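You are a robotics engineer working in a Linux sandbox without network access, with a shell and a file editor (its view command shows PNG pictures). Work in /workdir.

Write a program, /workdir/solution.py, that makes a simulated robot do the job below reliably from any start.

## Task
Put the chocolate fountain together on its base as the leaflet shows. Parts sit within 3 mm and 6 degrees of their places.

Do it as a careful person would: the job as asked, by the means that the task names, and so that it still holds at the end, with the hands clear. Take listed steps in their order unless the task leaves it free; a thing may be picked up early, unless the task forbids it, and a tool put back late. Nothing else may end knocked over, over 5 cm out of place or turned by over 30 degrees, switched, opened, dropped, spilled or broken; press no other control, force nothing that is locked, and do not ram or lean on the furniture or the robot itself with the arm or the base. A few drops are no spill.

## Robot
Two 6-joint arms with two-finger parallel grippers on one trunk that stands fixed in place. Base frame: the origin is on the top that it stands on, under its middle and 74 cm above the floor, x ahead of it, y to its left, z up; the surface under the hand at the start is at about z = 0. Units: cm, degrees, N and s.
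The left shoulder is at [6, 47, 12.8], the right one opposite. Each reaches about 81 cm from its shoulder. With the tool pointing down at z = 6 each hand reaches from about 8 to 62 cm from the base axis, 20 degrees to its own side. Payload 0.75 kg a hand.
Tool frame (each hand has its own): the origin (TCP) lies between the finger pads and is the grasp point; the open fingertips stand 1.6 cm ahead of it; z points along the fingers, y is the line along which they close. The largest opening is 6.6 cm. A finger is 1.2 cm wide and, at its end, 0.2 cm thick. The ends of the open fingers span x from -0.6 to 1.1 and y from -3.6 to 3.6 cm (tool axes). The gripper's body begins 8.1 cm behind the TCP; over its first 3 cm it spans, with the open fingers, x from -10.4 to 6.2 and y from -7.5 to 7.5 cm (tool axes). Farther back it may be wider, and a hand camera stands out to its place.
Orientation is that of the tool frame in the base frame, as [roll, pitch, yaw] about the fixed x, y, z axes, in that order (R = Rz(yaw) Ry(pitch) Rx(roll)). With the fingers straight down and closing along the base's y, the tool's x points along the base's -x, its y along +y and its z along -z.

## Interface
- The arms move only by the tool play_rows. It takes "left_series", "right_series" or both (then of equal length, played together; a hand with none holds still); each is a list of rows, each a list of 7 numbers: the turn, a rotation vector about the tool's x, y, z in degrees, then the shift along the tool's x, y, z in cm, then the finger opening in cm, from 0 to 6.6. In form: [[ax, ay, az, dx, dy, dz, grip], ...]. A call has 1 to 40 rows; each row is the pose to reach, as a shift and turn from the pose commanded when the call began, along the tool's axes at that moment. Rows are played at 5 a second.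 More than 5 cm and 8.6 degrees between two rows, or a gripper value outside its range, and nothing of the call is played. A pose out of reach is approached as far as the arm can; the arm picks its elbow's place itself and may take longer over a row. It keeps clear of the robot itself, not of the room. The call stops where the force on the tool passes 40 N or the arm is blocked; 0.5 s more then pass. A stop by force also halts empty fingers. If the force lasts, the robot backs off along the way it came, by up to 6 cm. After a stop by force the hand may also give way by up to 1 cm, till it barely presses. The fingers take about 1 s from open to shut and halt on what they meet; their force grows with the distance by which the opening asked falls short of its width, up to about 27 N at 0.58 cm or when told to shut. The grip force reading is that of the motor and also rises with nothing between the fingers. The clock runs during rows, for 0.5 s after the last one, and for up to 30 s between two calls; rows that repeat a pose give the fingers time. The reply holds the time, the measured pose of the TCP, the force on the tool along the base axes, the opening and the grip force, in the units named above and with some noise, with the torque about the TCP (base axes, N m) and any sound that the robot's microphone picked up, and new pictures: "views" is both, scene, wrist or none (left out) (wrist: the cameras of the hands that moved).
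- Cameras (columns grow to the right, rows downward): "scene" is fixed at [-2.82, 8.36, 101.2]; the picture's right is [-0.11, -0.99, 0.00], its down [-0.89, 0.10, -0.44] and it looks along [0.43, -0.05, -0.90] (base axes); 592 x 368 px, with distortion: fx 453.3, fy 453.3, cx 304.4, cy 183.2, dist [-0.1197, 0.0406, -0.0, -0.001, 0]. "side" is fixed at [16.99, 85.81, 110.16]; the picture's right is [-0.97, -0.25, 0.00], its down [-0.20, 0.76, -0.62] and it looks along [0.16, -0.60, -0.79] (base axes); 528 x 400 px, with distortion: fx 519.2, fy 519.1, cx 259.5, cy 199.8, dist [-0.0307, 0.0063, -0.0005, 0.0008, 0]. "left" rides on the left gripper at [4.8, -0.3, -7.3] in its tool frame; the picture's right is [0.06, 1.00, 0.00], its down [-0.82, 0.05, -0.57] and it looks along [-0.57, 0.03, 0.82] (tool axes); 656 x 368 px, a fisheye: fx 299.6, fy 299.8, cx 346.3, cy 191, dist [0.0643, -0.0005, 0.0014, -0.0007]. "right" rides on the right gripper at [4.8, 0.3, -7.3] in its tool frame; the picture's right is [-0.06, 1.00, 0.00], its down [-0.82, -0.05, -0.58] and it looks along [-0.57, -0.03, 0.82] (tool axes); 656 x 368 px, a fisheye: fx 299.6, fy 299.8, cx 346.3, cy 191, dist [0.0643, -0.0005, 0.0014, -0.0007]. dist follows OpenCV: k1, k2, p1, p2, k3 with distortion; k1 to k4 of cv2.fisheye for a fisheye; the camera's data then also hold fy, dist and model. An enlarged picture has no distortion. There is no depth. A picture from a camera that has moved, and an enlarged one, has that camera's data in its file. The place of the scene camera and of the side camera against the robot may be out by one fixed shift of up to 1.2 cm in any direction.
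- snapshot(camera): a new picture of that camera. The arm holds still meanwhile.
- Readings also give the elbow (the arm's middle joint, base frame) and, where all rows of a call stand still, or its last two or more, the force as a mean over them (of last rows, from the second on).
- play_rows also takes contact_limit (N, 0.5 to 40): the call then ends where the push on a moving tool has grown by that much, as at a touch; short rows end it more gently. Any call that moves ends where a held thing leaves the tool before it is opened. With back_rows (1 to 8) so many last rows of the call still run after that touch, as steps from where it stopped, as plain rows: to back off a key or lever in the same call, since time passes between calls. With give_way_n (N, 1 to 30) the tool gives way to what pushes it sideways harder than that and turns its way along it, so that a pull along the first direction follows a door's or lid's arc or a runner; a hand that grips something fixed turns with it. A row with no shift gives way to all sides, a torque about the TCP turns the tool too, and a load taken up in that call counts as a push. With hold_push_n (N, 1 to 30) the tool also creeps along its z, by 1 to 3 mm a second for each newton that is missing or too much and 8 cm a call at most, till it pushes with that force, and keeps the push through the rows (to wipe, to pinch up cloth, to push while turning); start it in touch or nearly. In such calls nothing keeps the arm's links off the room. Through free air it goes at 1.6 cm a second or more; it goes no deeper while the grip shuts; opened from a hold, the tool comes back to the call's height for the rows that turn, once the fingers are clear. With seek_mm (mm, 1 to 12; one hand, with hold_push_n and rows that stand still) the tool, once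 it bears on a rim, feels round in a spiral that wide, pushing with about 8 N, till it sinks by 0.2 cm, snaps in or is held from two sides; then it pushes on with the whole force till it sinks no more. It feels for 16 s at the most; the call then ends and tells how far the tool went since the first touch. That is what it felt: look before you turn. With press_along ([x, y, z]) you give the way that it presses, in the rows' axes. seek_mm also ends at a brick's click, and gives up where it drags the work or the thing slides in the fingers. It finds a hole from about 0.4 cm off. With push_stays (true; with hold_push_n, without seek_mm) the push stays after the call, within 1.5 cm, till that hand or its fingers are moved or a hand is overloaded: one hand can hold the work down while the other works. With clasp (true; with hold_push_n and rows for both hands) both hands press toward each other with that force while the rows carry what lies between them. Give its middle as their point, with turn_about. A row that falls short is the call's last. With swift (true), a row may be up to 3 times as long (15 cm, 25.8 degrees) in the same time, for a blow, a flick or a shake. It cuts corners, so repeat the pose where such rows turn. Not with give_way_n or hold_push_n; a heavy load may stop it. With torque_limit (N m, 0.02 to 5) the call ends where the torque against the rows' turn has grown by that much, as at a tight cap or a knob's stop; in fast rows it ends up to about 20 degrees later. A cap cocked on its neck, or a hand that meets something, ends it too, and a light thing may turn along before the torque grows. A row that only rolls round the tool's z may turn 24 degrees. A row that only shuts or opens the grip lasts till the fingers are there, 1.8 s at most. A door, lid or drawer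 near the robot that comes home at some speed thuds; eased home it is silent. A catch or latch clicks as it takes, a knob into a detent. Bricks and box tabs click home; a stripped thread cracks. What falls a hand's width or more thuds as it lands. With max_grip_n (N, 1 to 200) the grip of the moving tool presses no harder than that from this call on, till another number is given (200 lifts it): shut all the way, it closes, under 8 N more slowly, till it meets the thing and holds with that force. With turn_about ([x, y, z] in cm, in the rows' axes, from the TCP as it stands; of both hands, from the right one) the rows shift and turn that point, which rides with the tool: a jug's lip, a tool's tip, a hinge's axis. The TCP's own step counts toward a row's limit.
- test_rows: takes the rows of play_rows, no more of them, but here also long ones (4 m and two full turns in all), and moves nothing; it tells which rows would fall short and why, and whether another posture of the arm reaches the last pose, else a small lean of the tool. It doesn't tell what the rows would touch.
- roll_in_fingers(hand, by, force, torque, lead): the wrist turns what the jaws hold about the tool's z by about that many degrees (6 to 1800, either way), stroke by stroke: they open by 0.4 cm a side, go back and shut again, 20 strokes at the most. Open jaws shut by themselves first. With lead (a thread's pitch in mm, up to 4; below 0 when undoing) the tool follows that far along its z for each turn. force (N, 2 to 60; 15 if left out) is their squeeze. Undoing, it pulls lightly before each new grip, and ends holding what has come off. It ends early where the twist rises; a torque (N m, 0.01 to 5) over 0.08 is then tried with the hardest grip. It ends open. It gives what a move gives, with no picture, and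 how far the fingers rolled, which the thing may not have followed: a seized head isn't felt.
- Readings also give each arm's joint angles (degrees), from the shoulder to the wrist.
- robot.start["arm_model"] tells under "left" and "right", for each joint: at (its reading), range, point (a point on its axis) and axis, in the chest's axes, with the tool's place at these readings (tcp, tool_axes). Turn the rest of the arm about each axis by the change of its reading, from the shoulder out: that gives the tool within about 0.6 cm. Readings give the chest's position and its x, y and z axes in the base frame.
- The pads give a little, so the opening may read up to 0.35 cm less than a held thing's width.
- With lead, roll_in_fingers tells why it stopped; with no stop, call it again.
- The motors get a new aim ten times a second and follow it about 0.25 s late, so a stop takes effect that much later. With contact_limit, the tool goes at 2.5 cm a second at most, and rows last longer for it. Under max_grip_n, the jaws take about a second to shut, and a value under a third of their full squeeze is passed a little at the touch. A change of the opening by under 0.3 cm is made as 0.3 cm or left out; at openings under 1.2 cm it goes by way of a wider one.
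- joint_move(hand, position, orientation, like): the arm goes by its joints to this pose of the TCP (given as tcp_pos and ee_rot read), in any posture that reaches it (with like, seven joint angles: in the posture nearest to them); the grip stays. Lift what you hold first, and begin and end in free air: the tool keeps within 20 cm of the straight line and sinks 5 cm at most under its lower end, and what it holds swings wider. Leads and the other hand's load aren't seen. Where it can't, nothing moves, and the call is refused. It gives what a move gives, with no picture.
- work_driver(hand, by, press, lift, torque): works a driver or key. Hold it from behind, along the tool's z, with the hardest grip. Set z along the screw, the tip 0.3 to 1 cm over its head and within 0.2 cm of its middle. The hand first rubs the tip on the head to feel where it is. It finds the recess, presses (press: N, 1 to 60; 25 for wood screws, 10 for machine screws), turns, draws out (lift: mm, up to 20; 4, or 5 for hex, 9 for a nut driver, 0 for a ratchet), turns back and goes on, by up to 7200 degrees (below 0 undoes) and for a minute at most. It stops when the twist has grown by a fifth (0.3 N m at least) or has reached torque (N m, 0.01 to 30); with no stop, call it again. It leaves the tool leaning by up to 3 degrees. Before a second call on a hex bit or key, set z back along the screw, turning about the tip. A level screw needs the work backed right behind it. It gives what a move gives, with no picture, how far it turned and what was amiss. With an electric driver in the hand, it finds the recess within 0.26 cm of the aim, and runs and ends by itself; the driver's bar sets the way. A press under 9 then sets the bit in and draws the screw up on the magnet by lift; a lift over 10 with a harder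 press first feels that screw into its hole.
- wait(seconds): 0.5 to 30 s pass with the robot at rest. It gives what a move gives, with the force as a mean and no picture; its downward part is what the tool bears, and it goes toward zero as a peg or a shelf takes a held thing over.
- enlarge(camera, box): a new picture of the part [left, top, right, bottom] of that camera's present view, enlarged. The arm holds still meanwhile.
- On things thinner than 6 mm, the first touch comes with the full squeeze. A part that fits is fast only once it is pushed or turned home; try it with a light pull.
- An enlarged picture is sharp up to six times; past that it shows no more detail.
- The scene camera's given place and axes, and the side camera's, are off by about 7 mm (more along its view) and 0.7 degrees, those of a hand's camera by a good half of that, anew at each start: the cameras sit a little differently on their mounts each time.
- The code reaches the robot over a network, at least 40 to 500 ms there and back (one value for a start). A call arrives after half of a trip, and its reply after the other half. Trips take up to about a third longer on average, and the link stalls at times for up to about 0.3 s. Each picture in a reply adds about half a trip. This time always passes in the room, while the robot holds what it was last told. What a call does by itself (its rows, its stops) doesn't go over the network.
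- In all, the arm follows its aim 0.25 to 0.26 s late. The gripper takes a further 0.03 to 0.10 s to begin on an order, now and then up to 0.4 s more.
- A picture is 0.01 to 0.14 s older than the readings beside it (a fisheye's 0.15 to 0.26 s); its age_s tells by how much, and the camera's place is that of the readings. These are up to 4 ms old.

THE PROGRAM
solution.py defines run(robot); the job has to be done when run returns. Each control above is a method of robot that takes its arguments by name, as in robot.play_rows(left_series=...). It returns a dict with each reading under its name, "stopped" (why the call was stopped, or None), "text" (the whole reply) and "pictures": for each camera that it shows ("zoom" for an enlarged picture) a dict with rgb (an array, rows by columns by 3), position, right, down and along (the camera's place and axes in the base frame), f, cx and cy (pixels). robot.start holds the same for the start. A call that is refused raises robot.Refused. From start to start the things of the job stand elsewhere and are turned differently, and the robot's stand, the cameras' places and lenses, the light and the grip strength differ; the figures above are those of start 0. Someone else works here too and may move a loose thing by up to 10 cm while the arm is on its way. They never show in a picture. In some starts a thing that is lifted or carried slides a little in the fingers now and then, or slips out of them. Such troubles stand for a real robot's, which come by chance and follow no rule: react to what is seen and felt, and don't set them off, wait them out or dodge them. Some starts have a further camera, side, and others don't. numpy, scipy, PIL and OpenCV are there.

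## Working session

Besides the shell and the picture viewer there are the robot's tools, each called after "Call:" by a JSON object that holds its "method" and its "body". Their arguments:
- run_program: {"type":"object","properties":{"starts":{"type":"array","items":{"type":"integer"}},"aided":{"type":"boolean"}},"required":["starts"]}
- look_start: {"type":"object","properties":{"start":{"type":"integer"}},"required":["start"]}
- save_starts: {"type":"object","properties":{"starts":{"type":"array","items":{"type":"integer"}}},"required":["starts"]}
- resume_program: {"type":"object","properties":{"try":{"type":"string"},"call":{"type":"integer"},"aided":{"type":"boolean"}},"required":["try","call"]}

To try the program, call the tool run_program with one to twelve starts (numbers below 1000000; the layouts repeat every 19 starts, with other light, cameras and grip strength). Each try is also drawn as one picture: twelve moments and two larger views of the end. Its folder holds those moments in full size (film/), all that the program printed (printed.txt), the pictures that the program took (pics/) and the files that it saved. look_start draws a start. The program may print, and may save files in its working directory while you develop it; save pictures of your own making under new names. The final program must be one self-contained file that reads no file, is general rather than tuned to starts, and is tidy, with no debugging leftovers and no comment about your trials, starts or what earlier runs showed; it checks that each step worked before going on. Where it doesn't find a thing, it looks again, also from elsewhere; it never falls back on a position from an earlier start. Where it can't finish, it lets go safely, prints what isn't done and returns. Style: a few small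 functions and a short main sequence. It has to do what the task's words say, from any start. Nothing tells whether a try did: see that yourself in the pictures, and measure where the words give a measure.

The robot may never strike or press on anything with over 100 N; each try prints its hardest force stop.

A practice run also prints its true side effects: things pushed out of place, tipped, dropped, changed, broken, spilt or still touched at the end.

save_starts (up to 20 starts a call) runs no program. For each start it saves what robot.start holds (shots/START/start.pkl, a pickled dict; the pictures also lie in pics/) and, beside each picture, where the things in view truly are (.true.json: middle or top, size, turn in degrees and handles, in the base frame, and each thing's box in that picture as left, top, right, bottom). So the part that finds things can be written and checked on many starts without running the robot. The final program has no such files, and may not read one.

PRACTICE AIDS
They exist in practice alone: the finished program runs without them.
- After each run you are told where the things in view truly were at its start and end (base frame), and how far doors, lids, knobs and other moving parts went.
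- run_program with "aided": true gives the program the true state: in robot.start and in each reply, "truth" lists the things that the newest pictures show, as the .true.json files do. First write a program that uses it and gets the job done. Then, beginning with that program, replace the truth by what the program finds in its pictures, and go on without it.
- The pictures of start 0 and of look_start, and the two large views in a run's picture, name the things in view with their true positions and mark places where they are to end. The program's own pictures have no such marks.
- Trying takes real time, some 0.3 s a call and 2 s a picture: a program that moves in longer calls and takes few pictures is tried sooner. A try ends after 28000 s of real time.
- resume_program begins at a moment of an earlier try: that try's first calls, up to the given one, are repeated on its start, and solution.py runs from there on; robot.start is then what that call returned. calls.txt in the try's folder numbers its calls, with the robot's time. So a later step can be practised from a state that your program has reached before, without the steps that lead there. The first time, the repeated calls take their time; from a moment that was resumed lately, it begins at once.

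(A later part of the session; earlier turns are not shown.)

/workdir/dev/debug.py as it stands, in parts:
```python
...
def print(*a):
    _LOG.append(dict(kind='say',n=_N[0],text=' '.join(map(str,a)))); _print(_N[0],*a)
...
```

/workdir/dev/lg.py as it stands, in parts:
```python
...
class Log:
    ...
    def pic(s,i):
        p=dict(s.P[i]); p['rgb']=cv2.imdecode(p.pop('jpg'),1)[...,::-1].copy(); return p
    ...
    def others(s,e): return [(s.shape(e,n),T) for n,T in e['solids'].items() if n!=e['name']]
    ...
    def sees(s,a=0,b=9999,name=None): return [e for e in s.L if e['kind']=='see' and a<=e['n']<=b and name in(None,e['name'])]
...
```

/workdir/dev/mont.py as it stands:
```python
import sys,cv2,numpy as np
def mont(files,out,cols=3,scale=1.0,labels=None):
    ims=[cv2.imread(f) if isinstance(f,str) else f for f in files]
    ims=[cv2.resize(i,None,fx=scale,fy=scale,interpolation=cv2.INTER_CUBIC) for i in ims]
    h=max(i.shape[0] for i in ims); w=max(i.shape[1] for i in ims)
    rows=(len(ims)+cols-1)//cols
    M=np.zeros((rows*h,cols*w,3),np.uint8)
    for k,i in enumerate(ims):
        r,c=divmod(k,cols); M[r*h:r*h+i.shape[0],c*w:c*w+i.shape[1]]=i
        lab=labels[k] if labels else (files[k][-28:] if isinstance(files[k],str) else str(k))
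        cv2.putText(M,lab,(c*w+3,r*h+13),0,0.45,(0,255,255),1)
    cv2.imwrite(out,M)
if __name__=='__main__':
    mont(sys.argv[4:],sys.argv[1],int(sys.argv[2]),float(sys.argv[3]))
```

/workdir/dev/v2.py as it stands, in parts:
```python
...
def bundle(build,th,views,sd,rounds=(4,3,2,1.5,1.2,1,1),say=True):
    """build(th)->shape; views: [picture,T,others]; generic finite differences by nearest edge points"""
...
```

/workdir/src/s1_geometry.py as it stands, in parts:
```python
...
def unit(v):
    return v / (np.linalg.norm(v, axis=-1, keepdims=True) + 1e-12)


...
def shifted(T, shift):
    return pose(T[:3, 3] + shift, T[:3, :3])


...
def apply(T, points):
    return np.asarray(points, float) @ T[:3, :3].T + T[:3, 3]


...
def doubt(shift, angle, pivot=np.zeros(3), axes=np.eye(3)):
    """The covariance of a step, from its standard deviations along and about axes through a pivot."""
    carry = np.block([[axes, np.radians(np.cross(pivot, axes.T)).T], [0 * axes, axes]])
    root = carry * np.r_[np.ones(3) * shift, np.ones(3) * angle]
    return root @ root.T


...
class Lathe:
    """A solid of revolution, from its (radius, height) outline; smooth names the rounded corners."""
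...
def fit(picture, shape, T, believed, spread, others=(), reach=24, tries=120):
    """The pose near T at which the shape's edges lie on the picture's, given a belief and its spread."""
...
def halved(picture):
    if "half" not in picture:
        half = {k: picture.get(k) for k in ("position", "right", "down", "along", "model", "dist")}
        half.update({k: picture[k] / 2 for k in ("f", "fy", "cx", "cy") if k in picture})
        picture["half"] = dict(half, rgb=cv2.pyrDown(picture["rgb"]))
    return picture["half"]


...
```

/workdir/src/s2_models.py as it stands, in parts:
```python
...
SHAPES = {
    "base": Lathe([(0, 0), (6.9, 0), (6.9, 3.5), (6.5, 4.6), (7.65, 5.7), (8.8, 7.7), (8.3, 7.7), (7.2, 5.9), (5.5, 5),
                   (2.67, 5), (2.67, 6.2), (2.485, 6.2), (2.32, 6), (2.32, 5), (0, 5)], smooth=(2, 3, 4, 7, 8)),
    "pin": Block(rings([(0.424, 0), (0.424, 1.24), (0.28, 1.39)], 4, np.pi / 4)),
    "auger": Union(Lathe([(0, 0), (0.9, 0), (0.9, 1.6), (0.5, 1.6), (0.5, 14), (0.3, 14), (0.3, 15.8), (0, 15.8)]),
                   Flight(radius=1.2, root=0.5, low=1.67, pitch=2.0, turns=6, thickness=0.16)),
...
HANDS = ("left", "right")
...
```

```bash
cd /workdir/dev; python3 lg.py 008_start0 38 130 see,say,call | grep -v "base   ok" | cut -c1-185 | awk 'NR<=75'
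```

```text
 47  see side  auger  ok  0.65 n297  m0   d[-0.13 0.36 0.66][-0.1 -0.1 -4.4] err[-0.26 0.23 0.12] tilt 0.1/0
 48 L rate/watch/travel/move r13 c[-25.49 -33.55 -17.27] p[25.22 12.47 19.46] F[-1 2 -1] g6.59  
 50 L rate/watch/travel/move r15 c[15.60 -5.89 4.06] p[36.46 24.79 23.17] F[-2 1 -2] g6.59  
 52 L rate/watch/travel/move r9  c[0.73 -9.03 -3.27] p[31.94 16.14 22.12] F[-2 2 -2] g6.59  
 54  see left  pin    ok  0.69 n96   m1   d[0.01 -0.03 -0.01][0.1 -0.0 2.7] 
 55 L brate/park/travel/move r17 c[-39.54 5.60 11.34] p[25.54 56.50 27.60] F[-3 -1 -2] g6.59  
 56 R rate/watch/travel/move r26 c[-52.62 -13.36 -12.61] p[38.97 -3.85 19.13] F[-4 -4 -2] g6.59  
 58 R rate/watch/travel/move r16 c[0.95 13.87 1.76] p[25.84 2.68 20.90] F[-1 -3 -1] g6.59  
 60 R rate/watch/travel/move r8  c[6.84 0.19 0.51] p[31.81 -1.61 19.79] F[3 4 1] g6.59  
 62  see right pin    ok  0.74 n90   m1   d[0.03 0.02 -0.02][0.0 -0.0 1.0] 
 63 R brate/park/travel/move r19 c[-48.40 -2.80 26.46] p[25.92 -57.16 27.32] F[-2 0 -2] g6.59  
 64 L mount/pick/travel/move r14 c[11.78 -33.82 -6.86] p[38.72 22.49 23.22] F[-3 3 -2] g4.61  
 65 L mount/pick/travel/move r3  c[-0.30 0.68 -2.96] p[38.58 22.80 19.94] F[3 -3 1] g4.61  
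 66  see left  auger  ok (0.61) 0.60 n435  m2   d[0.02 -0.77 0.44][0.2 -0.0 -1.2] err[-0.29 -0.55 0.50] tilt 0.1/0
 67 L mount/pick/travel/move r3  c[0.07 -0.05 4.53] p[38.49 23.24 24.07] F[-0 -1 -2] g4.61  
 68 L mount/pick/travel/move r3  c[-0.43 -1.08 -4.86] p[38.34 22.29 20.52] F[0 -0 1] g4.61  
 69  see left  auger  ok (0.60) 0.59 n491  m0   d[-0.03 -0.00 -0.00][0.1 0.0 0.1] err[-0.30 -0.56 0.50] tilt 0.1/0
 70 L mount/pick/move        r6  c[2.23 0.85 -5.90] p[40.39 23.04 14.55] F[0 -0 1] g4.61  
 71  see left  auger  ok (0.60) 0.58 n455  m1   d[0.07 0.01 -0.06][0.1 0.0 -0.7] err[-0.26 -0.55 0.46] tilt 0.2/0
 72 L mount/pick/move        r4  c[0.91 0.27 -2.80] p[41.26 23.24 11.81] F[0 0 1] g4.61  
 73 L mount/pick/settle/move r3  c[0.34 0.24 -1.06] p[41.54 23.46 10.71] F[0 -1 3] g4.61  
 74 L mount/pick/settle/move r2  c[0.16 -0.08 0.59] p[41.58 23.63 10.69] F[-1 1 -1] g4.61  
 75 L mount/pick/settle/move r2  c[-0.11 -0.28 0.17] p[41.51 23.57 10.79] F[-2 2 -1] g4.61  
 76 L mount/pick/set_grip    r2  c[0.00 0.00 0.00] p[41.56 23.51 10.95] F[-2 1 -1] g2.30  
 77 L mount/pick/move        r7  c[-0.03 -0.10 3.42] p[41.43 23.64 13.31] F[1 -0 -3] g2.30 aug[4.99 14.96 -2.26] t0.8 
 78  see left  auger  ok (0.55) 0.56 n514  m1   d[0.06 -0.03 -0.09][-0.5 -0.1 -0.5] err[-0.16 -0.58 0.33] tilt 0.4/0
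 79 R lace/watch/travel/move r26 c[-44.90 -9.98 -10.55] p[39.03 -11.23 24.30] F[-3 -2 -2] g6.59  
 80  see right pin    ok (0.53) 0.48 n37   m0   d[-0.00 -0.00 0.01][-0.0 -0.0 0.2] 
 81 L ount/place/travel/move r7  c[0.07 -0.01 10.44] p[41.31 23.53 23.79] F[1 -1 -2] g2.30 aug[4.93 14.82 8.12] t0.3 
 82 L ount/place/travel/move r18 c[-15.70 2.57 -4.60] p[37.19 8.34 20.38] F[-2 4 -2] g2.30 aug[0.24 -0.05 4.71] t0.7 
 83 L ce/line_up/settle/move r2  c[-0.12 0.50 0.31] p[37.20 8.33 20.31] F[4 -4 1] g2.30 aug[0.12 -0.17 4.64] t0.4 
 84 L ce/line_up/settle/move r2  c[-0.15 0.11 -0.14] p[37.17 8.54 19.78] F[3 -3 0] g2.30 aug[0.11 0.14 4.12] t0.2 
 85 L ce/line_up/settle/move r2  c[-0.02 -0.25 0.71] p[37.00 8.51 20.07] F[2 -2 -1] g2.30 aug[-0.09 0.13 4.40] t0.4 
 86  see right auger  ok (0.49) 0.49 n387  m0   d[0.04 0.06 0.09][0.4 0.3 -0.7] err[-0.32 -0.30 0.48] tilt 1.0/0
 86  see right pin    ok  0.75 n67   m0   d[0.00 -0.04 0.02][0.0 0.0 0.3] 
 87  see left  auger  ok (0.61) 0.60 n586  m5   d[0.14 -0.09 0.07][-0.8 -0.5 0.2] err[-0.39 -0.24 0.36] tilt 0.7/0
 87  see left  pin    ok (0.65) 0.61 n64   m3   d[-0.06 0.15 -0.06][0.2 0.1 -0.2] 
 88  see right auger  ok (0.48) 0.50 n386  m1   d[0.01 0.04 0.06][0.2 0.2 -0.3] err[-0.35 -0.34 0.49] tilt 0.8/0
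 88  see right pin    ok  0.71 n67   m0   d[0.01 -0.04 0.02][0.0 0.0 0.2] 
 89  see left  auger  ok (0.60) 0.60 n606  m4   d[0.03 -0.05 -0.00][-0.6 -0.2 0.0] err[-0.38 -0.34 0.50] tilt 0.4/0
 89  see left  pin    ok  0.66 n67   m0   d[-0.00 -0.00 -0.01][-0.0 0.0 -0.0] 
 90 L _gate/lower/lower/move r4  c[-0.00 0.00 -1.48] p[37.06 8.37 19.79] F[1 -2 1] g2.30 aug[0.15 -0.15 4.31] t0.6 
 91 L _gate/lower/lower/move r3  c[-0.04 0.02 -1.26] p[36.99 8.47 19.14] F[0 -1 2] g2.30 aug[0.01 0.02 3.66] t0.1 
 92 L _gate/lower/lower/move r3  c[-0.03 -0.04 -0.74] p[36.98 8.45 18.35] F[-0 -0 2] g2.30 aug[-0.01 0.08 2.87] t0.4 
 93 L te/line_up/settle/move r2  c[-0.04 -0.02 -0.67] p[36.98 8.42 17.56] F[1 -1 1] g2.30 aug[0.07 -0.01 2.08] t0.3 
 94  see right auger  ok (0.49) 0.47 n427  m2   d[-0.02 0.11 -0.09][0.4 0.4 -1.2] err[-0.40 -0.43 0.51] tilt 0.6/0
 94  see right pin    NO (0.35) 0.22 n58   m1   d[0.01 0.00 -0.01][0.0 0.0 0.2] 
 95  see left  auger  ok (0.60) 0.60 n599  m4   d[0.02 -0.02 -0.09][-0.4 -0.2 0.7] err[-0.44 -0.37 0.48] tilt 0.4/0
 95  see left  pin    NO (0.31) 0.19 n19   m0   d[0.00 0.03 -0.01][0.0 0.0 0.1] 
 96 L _gate/lower/lower/move r2  c[-0.03 -0.01 -0.26] p[36.97 8.37 17.13] F[1 -2 5] g2.30 aug[0.02 -0.11 1.54] t0.2 
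 97 L _gate/lower/lower/move r3  c[-0.01 0.06 -0.45] p[36.98 8.32 17.13] F[2 -2 9] g2.30 aug[0.06 -0.20 1.55] t0.5 
 98 L _gate/lower/lower/move r3  c[-0.00 0.17 -0.56] p[36.92 8.33 17.11] F[1 -3 12] g2.30 aug[0.05 -0.17 1.53] t0.6 
 99 L _gate/lower/lower/move r3  c[0.14 0.19 -0.30] p[36.88 8.34 17.13] F[-1 0 12] g2.30 aug[0.02 -0.13 1.54] t0.6 
100 L ce/pass_gate/feel/move r2  c[0.16 -0.45 1.84] p[36.86 8.38 17.18] F[-2 3 -1] g2.30 aug[-0.02 -0.07 1.59] t0.4 
101 L t/place/pass_gate/feel r2  c[0.00 0.00 0.00] p[36.67 8.48 16.47] F[0 -2 2] g2.30 aug[-0.04 -0.19 0.88] t2.0 stopped in row 2 (left hand): it sank and bears again, or is
102  see right auger  ok (0.53) 0.51 n418  m7   d[0.06 0.25 0.09][1.3 -0.2 -1.0] err[-0.36 -0.35 0.46] tilt 1.3/2
102  see right pin    NO (0.10) 0.05 n17   m0   d[0.00 0.00 -0.00][0.0 -0.0 0.0] 
103  see left  auger  ok (0.59) 0.60 n607  m6   d[0.10 -0.02 0.02][-0.3 -0.5 0.3] err[-0.41 -0.32 0.45] tilt 1.5/2
103  see left  pin    NO  0.00 n0    m0   d[0.00 0.00 0.00][0.0 0.0 0.0] 
104 L /seat/lower/lower/move r3  c[0.46 -0.13 -0.95] p[36.99 8.31 16.42] F[-3 4 6] g2.30 aug[0.15 -0.18 0.92] t0.7 
105 L /seat/lower/lower/move r3  c[-0.04 0.12 -0.60] p[37.13 8.20 16.38] F[-0 0 11] g2.30 aug[0.29 -0.40 0.88] t1.1 
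106 L /seat/lower/lower/move r3  c[-0.21 0.25 -0.29] p[37.09 8.35 15.88] F[1 -0 9] g2.29 aug[0.14 -0.12 0.39] t0.2 
107 L /seat/lower/lower/move r4  c[-0.18 -0.09 0.79] p[37.01 8.39 15.89] F[3 -3 7] g2.29 aug[0.12 -0.10 0.39] t0.4 
108 L /seat/lower/lower/move r5  c[-0.05 0.01 -1.04] p[36.97 8.42 15.89] F[0 1 10] g2.29 aug[0.12 -0.09 0.39] t0.6 
109 L /seat/lower/lower/move r2  c[0.10 -0.21 0.11] p[36.98 8.38 15.89] F[-3 4 10] g2.29 aug[0.12 -0.11 0.39] t0.5 
110  see right auger  ok (0.47) 0.47 n413  m2   d[-0.12 0.19 0.04][0.9 0.7 0.0] err[-0.44 -0.32 0.51] tilt 0.8/0
110  see right pin    NO  0.00 n0    m0   d[0.00 0.00 0.00][0.0 0.0 0.0] 
111  see left  auger  ok (0.56) 0.57 n613  m1   d[0.01 -0.05 0.01][-0.5 -0.1 -0.1] err[-0.45 -0.30 0.51] tilt 0.6/0
111  see left  pin    NO  0.00 n0    m0   d[0.00 0.00 0.00][0.0 0.0 0.0] 
112 L t/place/seat/feel/move r2  c[0.24 -0.17 1.41] p[37.03 8.31 15.91] F[-1 1 -0] g2.29 aug[0.05 -0.08 0.46] t0.4 
113 L mount/place/seat/feel  r2  c[0.00 0.00 0.00] p[37.17 7.98 15.77] F[-3 3 5] g2.27 aug[0.32 -0.55 0.32] t0.8 
114 L /seat/lower/lower/move r4  c[-0.25 0.66 -0.02] p[37.08 8.19 15.75] F[3 -4 8] g2.27 aug[0.20 -0.35 0.30] t0.7 
115 L /seat/lower/lower/move r3  c[-0.14 0.25 -0.30] p[36.95 8.38 15.73] F[4 -5 10] g2.27 aug[0.07 -0.14 0.28] t0.6 
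116 L /seat/lower/lower/move r4  c[0.08 -0.08 -0.73] p[36.92 8.45 15.73] F[-1 0 12] g2.27 aug[0.01 -0.07 0.27] t0.5 
117 L /seat/lower/lower/move r2  c[-0.06 -0.26 -0.08] p[36.94 8.33 15.70] F[-2 3 14] g2.27 aug[0.03 -0.11 0.24] t0.1 
```

```bash
cd /workdir/dev; python3 lg.py 008_start2 118 128 see,say,call | cut -c1-170; python3 lg.py 008_start13 116 167 see,say,match | cut -c1-170;  python3 lg.py 008_start13 160 166 call | cut -c1-220; python3 lg.py 008_start2 pic c3_d 430 127 -127 ; python3 lg.py 008_start13 pic c3_e 430 123 -123
```

```text
118 L mount/pick/move        r5  c[2.26 -0.61 -2.88] p[41.08 -5.33 10.19] F[-3 5 0] g6.29  
119 L mount/pick/settle/move r3  c[0.65 -0.11 -0.80] p[41.58 -5.59 9.37] F[-3 5 0] g6.29  
120 L mount/pick/settle/move r3  c[-0.46 -0.12 1.66] p[41.48 -5.67 9.38] F[3 -4 -1] g6.29  
121 L mount/pick/settle/move r2  c[-0.13 0.00 -0.03] p[41.47 -5.69 9.56] F[3 -6 -1] g6.29  
122 L mount/pick/settle/move r3  c[-0.10 0.11 -1.14] p[41.31 -5.65 9.43] F[2 -3 0] g6.29  
123 L mount/pick/set_grip    r2  c[0.00 0.00 0.00] p[41.29 -5.66 9.43] F[2 -3 -0] g4.01  
124 L mount/pick/move        r9  c[0.19 -0.20 4.56] p[41.33 -5.63 11.81] F[-0 -2 -4] g4.01 tub[7.15 -15.46 2.12] t0.7 
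125  see left  tube   ok (0.59) 0.58 n399  m0   d[-0.01 -0.01 0.02][-0.3 -0.5 0.0] err[-0.07 0.02 -0.09] tilt 0.1/0
126 R lace/watch/travel/move r25 c[-43.92 -9.93 3.01] p[35.04 -13.77 33.57] F[-2 -3 -3] g6.59  
127  see right base   NO (0.10) 0.13 n578  m12  d[-0.26 0.11 -0.56][-0.6 1.0 -0.4] err[-0.13 -0.10 0.06] tilt 0.2/0
127 >>> Trouble with the tube: the base is not where it should be.
128 L o/put_back/travel/move r2  c[0.04 0.10 -1.95] p[41.36 -5.67 12.22] F[0 0 -1] g4.01 tub[7.16 -15.59 2.55] t0.4 
123  see right tube   NO (0.45) 0.45 n391  m37  d[0.02 0.29 0.08][0.1 -0.4 -0.4] err[-0.15 -0.07 -0.33] tilt 0.9/0
123 >>> Trouble with the tube: it is not where it should be.
142  see scene base   ok  0.78 n489  m1   d[-0.18 -0.03 0.43][-0.1 0.1 -0.0] err[-0.37 0.01 0.01] tilt 0.3/0
143  see scene large  ok  0.76 n225  m0   d[0.12 0.10 -0.29][0.0 -0.0 -0.0] err[-0.18 0.07 -0.56] tilt 0.6/0
144  see scene medium ok  0.93 n209  m0   d[0.07 -0.04 -0.21][-0.0 0.0 -0.0] err[-0.14 0.10 -0.53] tilt 0.4/0
145  see scene small  ok  0.89 n165  m0   d[0.09 -0.05 -0.20][-0.0 0.0 0.0] err[-0.17 0.06 -0.61] tilt 0.7/0
146  see scene tube   ok  0.69 n304  m1   d[0.03 0.06 -0.38][0.0 0.6 -0.0] err[-0.12 0.03 -0.41] tilt 0.5/0
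147  see scene crown  ok  0.81 n203  m0   d[-0.00 -0.00 0.00][-0.0 0.0 0.0] err[-0.26 0.09 -0.10] tilt 0.5/0
148  see scene guide  ok  0.79 n78   m0   d[-0.06 -0.03 0.13][-0.1 -0.2 0.0] err[-0.56 -0.10 0.17] tilt 0.5/0
150  see right tube   ok (0.51) 0.51 n517  m2   d[-0.10 0.25 0.17][0.1 -0.3 0.2] err[-0.20 0.05 -0.31] tilt 0.3/0
152  see right tube   ok (0.52) 0.52 n551  m2   d[-0.09 0.00 0.01][0.0 0.4 -0.1] err[-0.19 0.05 -0.29] tilt 0.5/0
154  see right tube   ok (0.48) 0.49 n449  m1   d[0.01 0.09 0.03][0.0 -0.2 0.0] err[-0.19 0.06 -0.30] tilt 0.4/0
163  see right tube   ok (0.51) 0.51 n395  m1   d[-0.08 -0.01 0.09][0.2 -0.1 -0.0] err[-0.22 0.13 -0.28] tilt 0.9/0
165  see left  base   ok  0.67 n658  m4   d[0.30 0.29 0.03][0.4 0.0 0.3] err[-0.33 0.01 0.01] tilt 0.3/0
166 >>> Trouble with the tube: it slipped out of the fingers.
160 R mount/pick/settle/move r2  c[-0.05 0.14 0.19] p[37.41 -11.91 9.15] F[-1 -0 -1] g6.35  
161 R mount/pick/set_grip    r2  c[0.00 0.00 0.00] p[37.36 -11.89 9.20] F[0 -2 -1] g4.00  
162 R mount/pick/move        r7  c[-0.05 -0.04 3.16] p[37.31 -12.01 11.63] F[1 1 -4] g4.00 tub[6.57 -17.23 2.16] t0.9 
164 L lace/watch/travel/move r31 c[-34.27 24.32 -3.94] p[38.22 16.50 25.43] F[-3 1 -2] g4.59  
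166 R ount/place/travel/move r11 c[-0.47 0.06 19.99] p[37.07 -11.97 32.29] F[0 -2 -1] g0.00 tub[6.26 -17.05 22.89] t0.2 stopped in row 11 (right hand): the held thing left the tool
```

```bash
cd /workdir; python3 dev/mont.py view/c3_f.png 2 1 view/c3_d.png view/c3_e.png
```

```text
(no output)
```

View /workdir/view/c3_f.png

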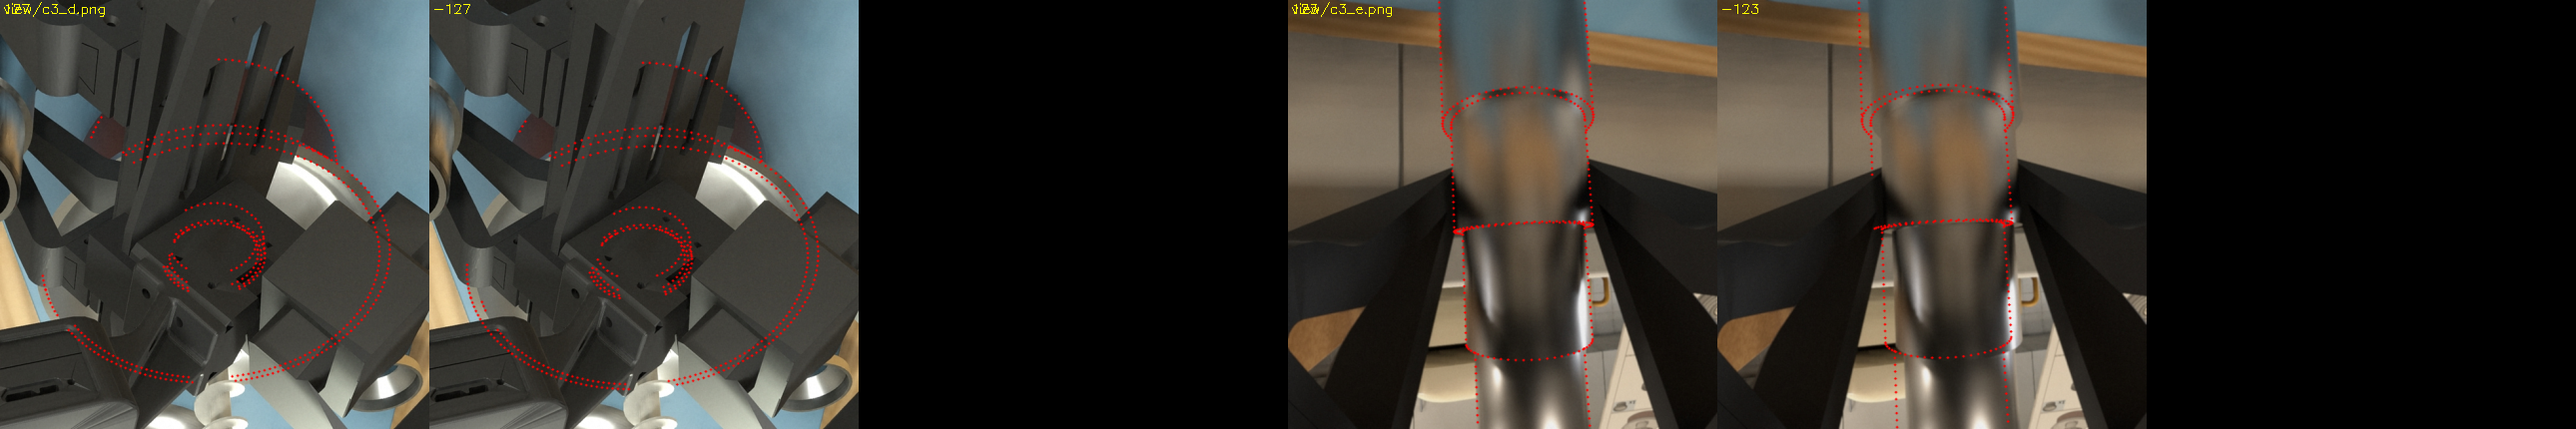

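```bash
cd /workdir/dev; python3 lg.py 008_start13 167 212 see,say,match | grep -E "tube|>>>" | cut -c1-170; python3 lg.py 008_start13 490 612 see,say,match | grep -E "guide|>>>"| cut -c1-170 | head -42; python3 lg.py 008_start0 129 225 say,call | cut -c1-250 | grep -E ">>>|stopped|set_grip"
```

```text
194  match scene tube   v18 p2 0.64 n176 [37.5 -13.2 0.7] tilt 1
195  match scene tube   v1 p34 0.68 n308 [37.5 -13.3 0.5] tilt 1
195  see scene tube   ok  0.67 n308  m5   d[0.97 -0.61 -0.97][-4.2 -3.7 0.1] err[-0.22 0.09 -0.29] tilt 0.6/0
197  see right tube   ok (0.56) 0.56 n513  m1   d[-0.03 0.13 0.01][0.1 0.1 0.6] err[-0.22 0.10 -0.27] tilt 0.6/0
200  see right tube   ok (0.51) 0.51 n561  m0   d[-0.04 0.01 -0.00][0.0 0.1 0.1] err[-0.22 0.11 -0.27] tilt 0.7/0
202  see right tube   ok (0.48) 0.48 n438  m2   d[0.06 0.08 0.01][-0.0 -0.4 -0.2] err[-0.22 0.11 -0.29] tilt 0.6/0
209  see right tube   ok (0.53) 0.53 n395  m1   d[-0.00 -0.03 0.09][-0.0 -0.2 0.0] err[-0.29 0.17 -0.25] tilt 1.3/1
496  see scene guide  ok  0.78 n78   m0   d[-0.04 -0.02 0.09][-0.0 -0.0 -0.0] err[-0.67 0.03 0.39] tilt 0.5/0
498  see left  guide  ok (0.49) 0.50 n353  m5   d[0.26 -0.00 -0.49][-0.0 0.8 0.3] err[-0.45 0.10 -0.04] tilt 0.8/0
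500  see left  guide  ok (0.52) 0.50 n352  m1   d[0.03 -0.01 -0.03][0.0 0.2 0.6] err[-0.45 0.10 -0.06] tilt 0.9/0
502  see left  guide  ok (0.47) 0.47 n453  m3   d[0.04 -0.08 -0.05][-0.4 -0.1 -1.6] err[-0.44 0.10 -0.10] tilt 0.7/0
507  see left  guide  NO (0.42) 0.43 n391  m30  d[0.23 -0.04 0.02][-0.1 -0.2 -0.3] err[-0.47 -0.00 -0.11] tilt 1.2/0
507 >>> Trouble with the guide: it is not where it should be.
524  see scene guide  ok  0.74 n78   m1   d[0.03 0.03 0.24][0.1 -0.3 -0.0] err[-0.45 0.06 -0.08] tilt 0.4/0
526  see left  guide  ok (0.44) 0.43 n369  m1   d[-0.02 -0.02 -0.05][0.2 1.1 0.0] err[-0.44 0.06 -0.10] tilt 1.0/0
528  see left  guide  ok (0.50) 0.50 n355  m0   d[0.04 -0.02 -0.01][0.0 0.0 -0.0] err[-0.44 0.06 -0.11] tilt 1.0/0
530  see left  guide  ok (0.47) 0.46 n458  m2   d[0.06 -0.05 -0.01][-0.3 -0.3 -0.0] err[-0.43 0.07 -0.13] tilt 0.9/0
539  see left  guide  ok (0.44) 0.44 n398  m11  d[0.01 -0.17 0.03][-0.2 -0.1 0.1] err[-0.29 0.03 -0.15] tilt 1.4/1
545  see right guide  ok (0.42) 0.41 n247  m4   d[0.15 -0.41 0.27][-0.3 -0.5 -0.0] err[-0.19 -0.25 0.04] tilt 0.1/0
546  see left  guide  ok (0.43) 0.47 n193  m3   d[-0.13 0.14 -0.08][0.3 0.1 -0.0] err[-0.23 -0.17 0.01] tilt 0.2/0
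549  see right guide  ok (0.40) 0.41 n258  m6   d[0.05 -0.29 0.07][-0.3 -0.2 -0.0] err[-0.27 -0.12 -0.10] tilt 0.5/0
550  see left  guide  ok (0.49) 0.49 n207  m6   d[-0.08 0.03 -0.03][0.4 0.1 -0.0] err[-0.30 -0.08 -0.11] tilt 0.5/0
553  see right guide  ok (0.40) 0.41 n256  m3   d[0.06 -0.24 0.13][-0.4 -0.0 -0.0] err[-0.30 -0.09 -0.04] tilt 0.2/0
554  see left  guide  ok (0.48) 0.48 n202  m1   d[-0.01 0.02 0.01][0.3 0.0 -0.0] err[-0.30 -0.09 -0.03] tilt 0.3/0
559  see right guide  ok (0.42) 0.42 n246  m4   d[0.09 -0.28 0.15][-0.3 -0.2 -0.0] err[-0.30 -0.11 -0.02] tilt 0.3/1
560  see left  guide  ok (0.49) 0.49 n195  m4   d[-0.02 0.06 -0.07][0.4 0.2 -0.0] err[-0.31 -0.07 -0.04] tilt 0.5/1
563  see right guide  ok (0.39) 0.40 n246  m4   d[0.06 -0.25 0.09][-0.3 -0.1 -0.0] err[-0.33 -0.09 -0.10] tilt 0.3/1
564  see left  guide  ok (0.50) 0.49 n200  m5   d[0.06 -0.05 0.06][0.3 0.2 -0.0] err[-0.30 -0.05 -0.16] tilt 0.5/0
569  see right guide  ok (0.46) 0.49 n184  m2   d[-0.01 -0.12 0.08][-0.2 0.0 -0.0] err[-0.31 -0.09 -0.01] tilt 0.4/1
570  see left  guide  ok (0.49) 0.55 n187  m3   d[-0.03 0.02 -0.06][0.5 0.2 -0.0] err[-0.32 -0.08 -0.12] tilt 0.6/1
575  see right guide  ok (0.44) 0.48 n184  m1   d[0.03 -0.12 0.10][-0.3 -0.0 -0.0] err[-0.27 -0.09 -0.08] tilt 0.2/0
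576  see left  guide  ok (0.47) 0.54 n182  m1   d[0.01 -0.00 -0.03][0.4 0.1 -0.0] err[-0.26 -0.09 -0.08] tilt 0.2/0
580  see right guide  ok (0.53) 0.52 n229  m0   d[-0.05 0.13 -0.07][-0.1 0.0 0.0] err[-0.30 0.04 -0.11] tilt 0.4/0
581  see left  guide  ok (0.58) 0.54 n313  m1   d[-0.01 -0.02 -0.02][0.4 0.2 -0.0] err[-0.28 0.01 -0.09] tilt 0.6/0
581 >>> The guide is not on its seat yet.
587  see left  guide  ok (0.53) 0.53 n320  m1   d[-0.10 0.02 -0.05][0.2 0.2 -0.0] err[-0.29 0.03 -0.09] tilt 0.6/0
589  see left  guide  ok (0.56) 0.55 n310  m0   d[0.02 0.03 0.00][0.1 0.0 0.0] err[-0.29 0.03 -0.09] tilt 0.6/0
591  see left  guide  ok (0.51) 0.53 n385  m1   d[0.01 0.01 0.00][0.2 0.1 0.0] err[-0.29 0.02 -0.09] tilt 0.7/0
599  see left  guide  ok (0.50) 0.50 n308  m1   d[0.06 0.00 -0.02][-0.2 -0.1 -0.0] err[-0.34 0.02 -0.10] tilt 0.5/0
606  see right guide  ok (0.43) 0.46 n166  m3   d[0.02 -0.15 0.24][0.1 -0.4 -0.0] err[-0.30 -0.04 -0.08] tilt 1.7/2
607  see left  guide  ok (0.52) 0.52 n168  m1   d[-0.00 0.03 0.01][0.2 0.2 -0.0] err[-0.29 -0.04 -0.07] tilt 1.6/2
611  see right guide  ok (0.49) 0.49 n256  m3   d[0.14 -0.23 -0.14][1.9 0.0 -0.1] err[-0.32 0.20 -0.13] tilt 0.4/0
612  see left  guide  ok (0.51) 0.49 n302  m2   d[-0.02 -0.13 0.04][0.2 0.1 -0.1] err[-0.30 0.13 -0.09] tilt 0.5/0
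612 >>> The guide is not on its seat yet.
129 >>> Trouble with the auger: it does not go home.
142 L _back/release/set_grip r2  c[0.00 0.00 0.00] p[41.73 23.37 11.77] F[0 -0 0] g4.59  
201 L mount/pick/travel/move r16 c[-1.50 -3.53 -23.83] p[48.89 22.24 12.21] F[-2 -1 6] g4.51  stopped in row 15 (left hand): the force on the tool passed 
201 >>> Trouble with the auger: the arm met something on its way.
217 L mount/pick/move        r8  c[2.54 3.94 -8.14] p[49.23 19.00 9.80] F[-5 4 -1] g4.54  stopped in row 4 (left hand): the force on the tool passed i
219 L mount/pick/move        r13 c[4.37 5.28 -8.98] p[49.74 18.38 7.16] F[-2 3 -0] g4.34  stopped in row 9 (left hand): the force on the tool passed i
220 L mount/pick/settle/move r12 c[3.91 6.54 -6.82] p[49.88 18.29 7.04] F[-3 3 0] g4.30  stopped in row 8 (left hand): the force on the tool passed i
221 L mount/pick/settle/move r12 c[3.67 6.72 -6.96] p[50.01 18.18 6.92] F[-4 4 1] g4.29  stopped in row 7 (left hand): the force on the tool passed i
222 L mount/pick/settle/move r12 c[3.47 6.87 -6.85] p[50.06 18.16 6.89] F[-2 2 -0] g4.30  stopped in row 8 (left hand): the force on the tool passed i
223 L mount/pick/settle/move r12 c[3.41 6.91 -6.74] p[50.10 18.16 6.85] F[-3 3 0] g4.34  stopped in row 7 (left hand): the force on the tool passed i
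224 L mount/pick/settle/move r12 c[3.49 6.76 -6.55] p[50.11 18.15 6.84] F[-3 3 1] g4.34  stopped in row 8 (left hand): the force on the tool passed i
225 L mount/pick/set_grip    r2  c[0.00 0.00 0.00] p[50.07 18.14 6.84] F[-1 1 1] g0.00  
225 >>> Trouble with the auger: the fingers did not close on it properly.
```

```bash
cd /workdir/dev; python3 lg.py 008_start13 pic c3_g 430 502 539 549 550 580 581; python3 lg.py 008_start13 576 580 call | cut -c1-170;  python3 lg.py 008_start0 130 146 | cut -c1-190; ls ../runs/008_start0/film
```

```text
577 L unt/place/release/move r2  c[-0.20 -0.20 1.64] p[30.94 5.16 22.97] F[0 1 -2] g3.02 gui[0.00 -0.03 14.37] t0.0 
578 L place/release/set_grip r2  c[0.00 0.00 0.00] p[30.93 5.11 22.97] F[0 -2 1] g5.32  
579 L unt/place/release/move r8  c[-2.79 2.45 8.82] p[28.28 7.76 30.91] F[-0 -1 -2] g5.32  
130 L t/let_go/put_back/move r9  c[0.06 -0.14 4.70] p[37.15 9.02 18.35] F[1 -1 -2] g2.29 aug[0.10 0.91 3.21] t2.1 
131 L o/put_back/travel/move r5  c[-0.14 0.15 6.01] p[37.18 9.01 24.43] F[0 -1 -2] g2.29 aug[0.15 0.85 9.29] t1.5 
132 L o/put_back/travel/move r18 c[-13.60 6.98 -0.86] p[41.16 23.76 24.73] F[-2 2 -1] g2.29 aug[4.96 14.93 9.59] t1.4 
133 L o/put_back/travel/move r8  c[0.10 -0.35 -12.42] p[41.88 23.20 13.07] F[0 -0 1] g2.29 aug[5.63 14.40 -2.06] t0.6 
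134 L o/put_back/settle/move r2  c[-0.41 0.17 0.19] p[41.42 23.30 12.44] F[2 -2 0] g2.29 aug[5.14 14.65 -2.70] t0.5 
135 L o/put_back/settle/move r2  c[0.09 0.12 0.06] p[41.44 23.39 12.32] F[2 -2 0] g2.29 aug[5.17 14.67 -2.81] t0.3 
136 L o/put_back/settle/move r2  c[0.18 -0.02 0.45] p[41.47 23.45 12.47] F[2 -2 -3] g2.29 aug[5.23 14.71 -2.66] t0.4 
137 L go/put_back/lower/move r6  c[-0.13 0.18 -1.68] p[41.53 23.55 12.07] F[0 -0 2] g2.29 aug[5.32 14.83 -3.06] t0.6 
138 L go/put_back/lower/move r3  c[-0.08 -0.23 -0.49] p[41.61 23.48 11.81] F[-2 3 6] g2.29 aug[5.42 14.75 -3.33] t0.7 
139 L go/put_back/lower/move r3  c[-0.17 -0.02 -0.50] p[41.73 23.39 11.78] F[1 1 13] g2.29 aug[5.60 14.66 -3.36] t1.2 
140 L go/put_back/lower/move r3  c[-0.18 0.09 -0.40] p[41.76 23.41 11.77] F[0 1 17] g2.29 aug[5.63 14.62 -3.36] t1.2 
141 L /put_back/release/move r2  c[0.50 -0.15 1.61] p[41.76 23.40 11.77] F[1 -1 3] g2.29 aug[5.62 14.63 -3.36] t1.1 
142 L _back/release/set_grip r2  c[0.00 0.00 0.00] p[41.73 23.37 11.77] F[0 -0 0] g4.59  
143 L /put_back/release/move r8  c[-3.15 -1.55 8.81] p[38.34 21.83 19.72] F[1 -0 -2] g4.59  
144 L stock/park/travel/move r4  c[0.12 -0.14 7.86] p[38.37 21.86 27.95] F[-0 2 -2] g4.59  
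145 L stock/park/travel/move r11 c[-10.78 35.37 -3.54] p[25.88 56.95 27.46] F[-2 -2 -2] g4.59  
146 R stock/park/travel/move r26 c[-26.13 30.65 24.30] p[25.10 -56.83 27.17] F[-2 2 -3] g6.59  
00_0s.png
01_23s.png
02_49s.png
03_78s.png
04_100s.png
05_118s.png
06_156s.png
07_217s.png
08_253s.png
09_316s.png
10_371s.png
11_433s.png
```

View /workdir/view/c3_g.png

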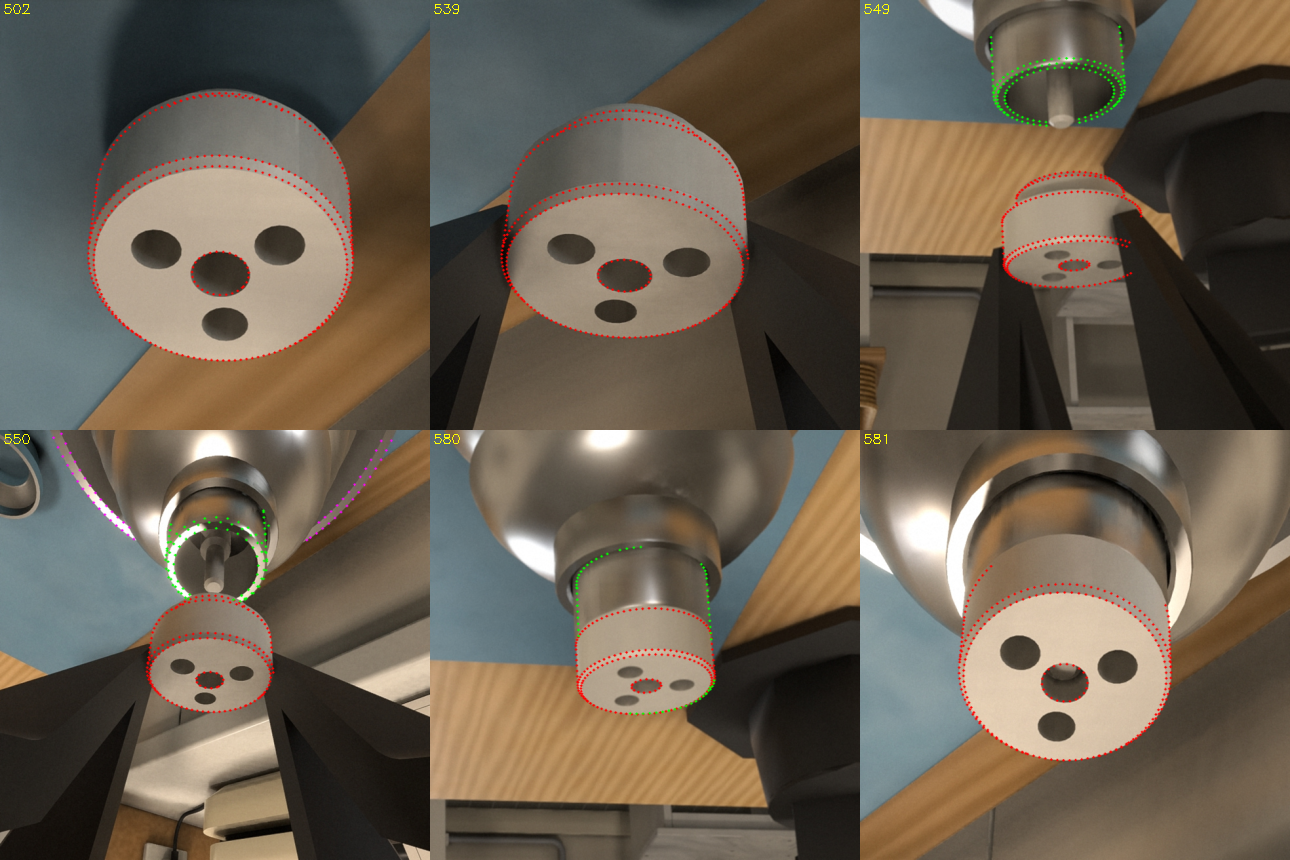

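View /workdir/runs/008_start0/film.png

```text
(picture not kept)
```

```bash
cd /workdir/dev; cat > b1.py <<'E'
from lg import *
from collections import defaultdict
D=defaultdict(list)
for run in sys.argv[1:]:
    g=Log(run)
    for e in g.sees():
        if e['name'] in HANDS or not e['ok'] or e['camera'] not in HANDS: continue
        p=g.P[e['pic']]; sh=SHAPES[e['name']]; c=sh.corners.mean(0); ray=apply(e['T'],c)-p['position']; r=np.linalg.norm(ray)
        d=apply(e['fit'][0],c)-apply(e['T'],c); role='near' if r<13 else 'mid' if r<22 else 'far'
        D[e['name'],role].append((d@ray/r**2*100,e['fit'][2],p['f']/r,np.linalg.norm(d-ray*(d@ray)/r**2)))
for k in sorted(D):
    a=np.array(D[k]); print('%-7s %-5s n%-3d depth%% %5.2f +-%.2f  score %.2f min %.2f  px/cm %3.0f lat %.3f'%(*k,len(a),np.median(a[:,0]),a[:,0].std(),np.median(a[:,1]),a[:,1].min(),np.median(a[:,2]),np.median(a[:,3])))
E
python3 b1.py 007_start17 007_start12 008_start13 008_start2; python3 lg.py 008_start13 0 700 call | grep -E "feel  |/feel +r" | cut -c1-330
```

```text
auger   far   n18  depth%  0.09 +-0.49  score 0.62 min 0.50  px/cm  57 lat 0.050
auger   mid   n14  depth% -0.18 +-0.51  score 0.64 min 0.55  px/cm  47 lat 0.054
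auger   near  n20  depth% -0.09 +-0.68  score 0.57 min 0.48  px/cm  94 lat 0.056
base    far   n141 depth% -0.41 +-0.66  score 0.72 min 0.46  px/cm  27 lat 0.036
base    mid   n39  depth% -0.34 +-0.24  score 0.76 min 0.56  px/cm  32 lat 0.032
crown   far   n4   depth%  0.21 +-0.21  score 0.66 min 0.65  px/cm  62 lat 0.071
crown   mid   n4   depth%  0.01 +-0.09  score 0.58 min 0.54  px/cm  74 lat 0.014
crown   near  n4   depth%  0.38 +-0.67  score 0.60 min 0.58  px/cm  63 lat 0.095
guide   far   n16  depth% -0.53 +-0.70  score 0.47 min 0.40  px/cm  64 lat 0.040
guide   mid   n23  depth%  0.09 +-0.56  score 0.49 min 0.42  px/cm  91 lat 0.036
guide   near  n18  depth% -0.08 +-0.49  score 0.49 min 0.42  px/cm  56 lat 0.056
large   far   n21  depth%  0.40 +-0.30  score 0.68 min 0.59  px/cm  41 lat 0.043
large   mid   n12  depth% -0.04 +-0.77  score 0.62 min 0.55  px/cm  38 lat 0.099
large   near  n21  depth%  0.56 +-0.53  score 0.63 min 0.54  px/cm  23 lat 0.045
medium  far   n14  depth%  0.22 +-0.31  score 0.70 min 0.60  px/cm  49 lat 0.036
medium  mid   n11  depth% -0.17 +-0.53  score 0.66 min 0.56  px/cm  46 lat 0.072
medium  near  n15  depth%  0.29 +-0.44  score 0.58 min 0.50  px/cm  32 lat 0.029
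pin     far   n22  depth% -0.03 +-0.10  score 0.62 min 0.41  px/cm  50 lat 0.015
pin     mid   n9   depth%  0.00 +-0.07  score 0.66 min 0.52  px/cm  47 lat 0.054
small   far   n10  depth%  0.19 +-0.59  score 0.60 min 0.56  px/cm  60 lat 0.057
small   mid   n8   depth% -0.22 +-0.60  score 0.52 min 0.45  px/cm  58 lat 0.077
small   near  n10  depth%  0.14 +-0.38  score 0.54 min 0.46  px/cm  46 lat 0.043
tube    far   n85  depth%  0.05 +-0.45  score 0.55 min 0.41  px/cm  43 lat 0.029
tube    mid   n72  depth% -0.09 +-0.57  score 0.53 min 0.40  px/cm  40 lat 0.057
tube    near  n37  depth%  0.07 +-0.88  score 0.60 min 0.48  px/cm  49 lat 0.042
```

```bash
cd /workdir/dev; cat > b2.py <<'E'
from lg import *
from collections import defaultdict
import random
random.seed(1); D=defaultdict(list); rs=np.random.default_rng(0)
for run in ('007_start17','008_start13'):
    g=Log(run); es=[e for e in g.sees() if e['name'] not in HANDS and e['ok'] and e['camera'] in HANDS and e['name'] not in('base','pin')]
    for e in random.sample(es,70):
        p=g.pic(e['pic']); sh=SHAPES[e['name']]; T=e['fit'][0]; oth=g.others(e); ray=apply(T,sh.corners.mean(0))-p['position']; ppc=p['f']/np.linalg.norm(ray)
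        a=unit(np.cross(ray,rs.normal(size=3))); W=shifted(T,a*1.5); row=[ppc]
        for q in (p,halved(p),halved(halved(p))):
            f=fit(q,sh,T,T,doubt(.1,1),oth,10,20); w=fit(q,sh,W,W,doubt(.15,2),oth,16,60); row+=[f.score,w.score,np.linalg.norm(apply(f.T,sh.corners.mean(0))-apply(T,sh.corners.mean(0)))]
        D[e['name'],ppc>55].append(row)
for k in sorted(D):
    a=np.array(D[k]); print('%-7s %d n%-3d ppc%3.0f |'%(*k,len(a),np.median(a[:,0])),' | '.join('true %.2f min %.2f false %.2f max %.2f d%.2f'%(np.median(a[:,i]),a[:,i].min(),np.median(a[:,i+1]),a[:,i+1].max(),np.median(a[:,i+2])) for i in (1,4,7)))
E
python3 b2.py
cat > g7.py <<'E'
from lg import *
g=Log('008_start13'); V=[]
for n in (498,502,526,539,545,549,550,580,581,587,591,611):
    e=g.sees(n,n,'guide')[0]; V.append([g.pic(e['pic']),e['fit'][0],g.others(e)])
def build(t): return Lathe([(0.5,0),(t[0],0),(t[1],t[2]),(t[1],t[3]),(1.59,t[3]),(1.59,t[5]),(t[4],1.8),(t[6],1.8),(t[6],.14)])
th,_=bundle(build,[1.08,1.235,.15,.7,1.51,1.72,.34],V,[.1,.05,.1,.1,.05,.05,.03],say=False); print(th)
E
python3 g7.py
```

```text
auger   0 n7   ppc 47 | true 0.62 min 0.49 false 0.08 max 0.31 d0.00 | true 0.61 min 0.44 false 0.11 max 0.27 d0.02 | true 0.53 min 0.39 false 0.17 max 0.31 d0.05
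auger   1 n3   ppc 97 | true 0.56 min 0.56 false 0.06 max 0.06 d0.00 | true 0.59 min 0.52 false 0.10 max 0.15 d0.01 | true 0.42 min 0.40 false 0.09 max 0.12 d0.01
crown   1 n8   ppc 63 | true 0.61 min 0.53 false 0.07 max 0.21 d0.00 | true 0.71 min 0.60 false 0.12 max 0.24 d0.02 | true 0.57 min 0.48 false 0.12 max 0.25 d0.02
guide   1 n24  ppc 87 | true 0.48 min 0.39 false 0.07 max 0.13 d0.01 | true 0.58 min 0.45 false 0.10 max 0.30 d0.07 | true 0.61 min 0.41 false 0.13 max 0.38 d0.04
large   0 n15  ppc 39 | true 0.67 min 0.56 false 0.08 max 0.15 d0.00 | true 0.63 min 0.57 false 0.12 max 0.27 d0.01 | true 0.50 min 0.42 false 0.11 max 0.20 d0.03
medium  0 n17  ppc 47 | true 0.64 min 0.50 false 0.08 max 0.16 d0.00 | true 0.61 min 0.54 false 0.10 max 0.29 d0.02 | true 0.43 min 0.34 false 0.11 max 0.28 d0.02
small   0 n3   ppc 47 | true 0.52 min 0.52 false 0.09 max 0.11 d0.00 | true 0.57 min 0.51 false 0.11 max 0.11 d0.09 | true 0.37 min 0.36 false 0.12 max 0.17 d0.08
small   1 n9   ppc 58 | true 0.55 min 0.44 false 0.07 max 0.10 d0.00 | true 0.56 min 0.48 false 0.09 max 0.14 d0.02 | true 0.49 min 0.44 false 0.09 max 0.14 d0.05
tube    0 n44  ppc 37 | true 0.54 min 0.40 false 0.10 max 0.24 d0.02 | true 0.52 min 0.29 false 0.16 max 0.47 d0.02 | true 0.36 min 0.00 false 0.16 max 0.48 d0.03
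tube    1 n10  ppc 69 | true 0.60 min 0.39 false 0.06 max 0.27 d0.01 | true 0.52 min 0.44 false 0.10 max 0.26 d0.03 | true 0.50 min 0.34 false 0.15 max 0.60 d0.03
sd [0.019 0.003 0.011 0.003 0.001 0.002 0.001]
[ 1.237  1.219 -0.009  0.586  1.509  1.696  0.355]
```

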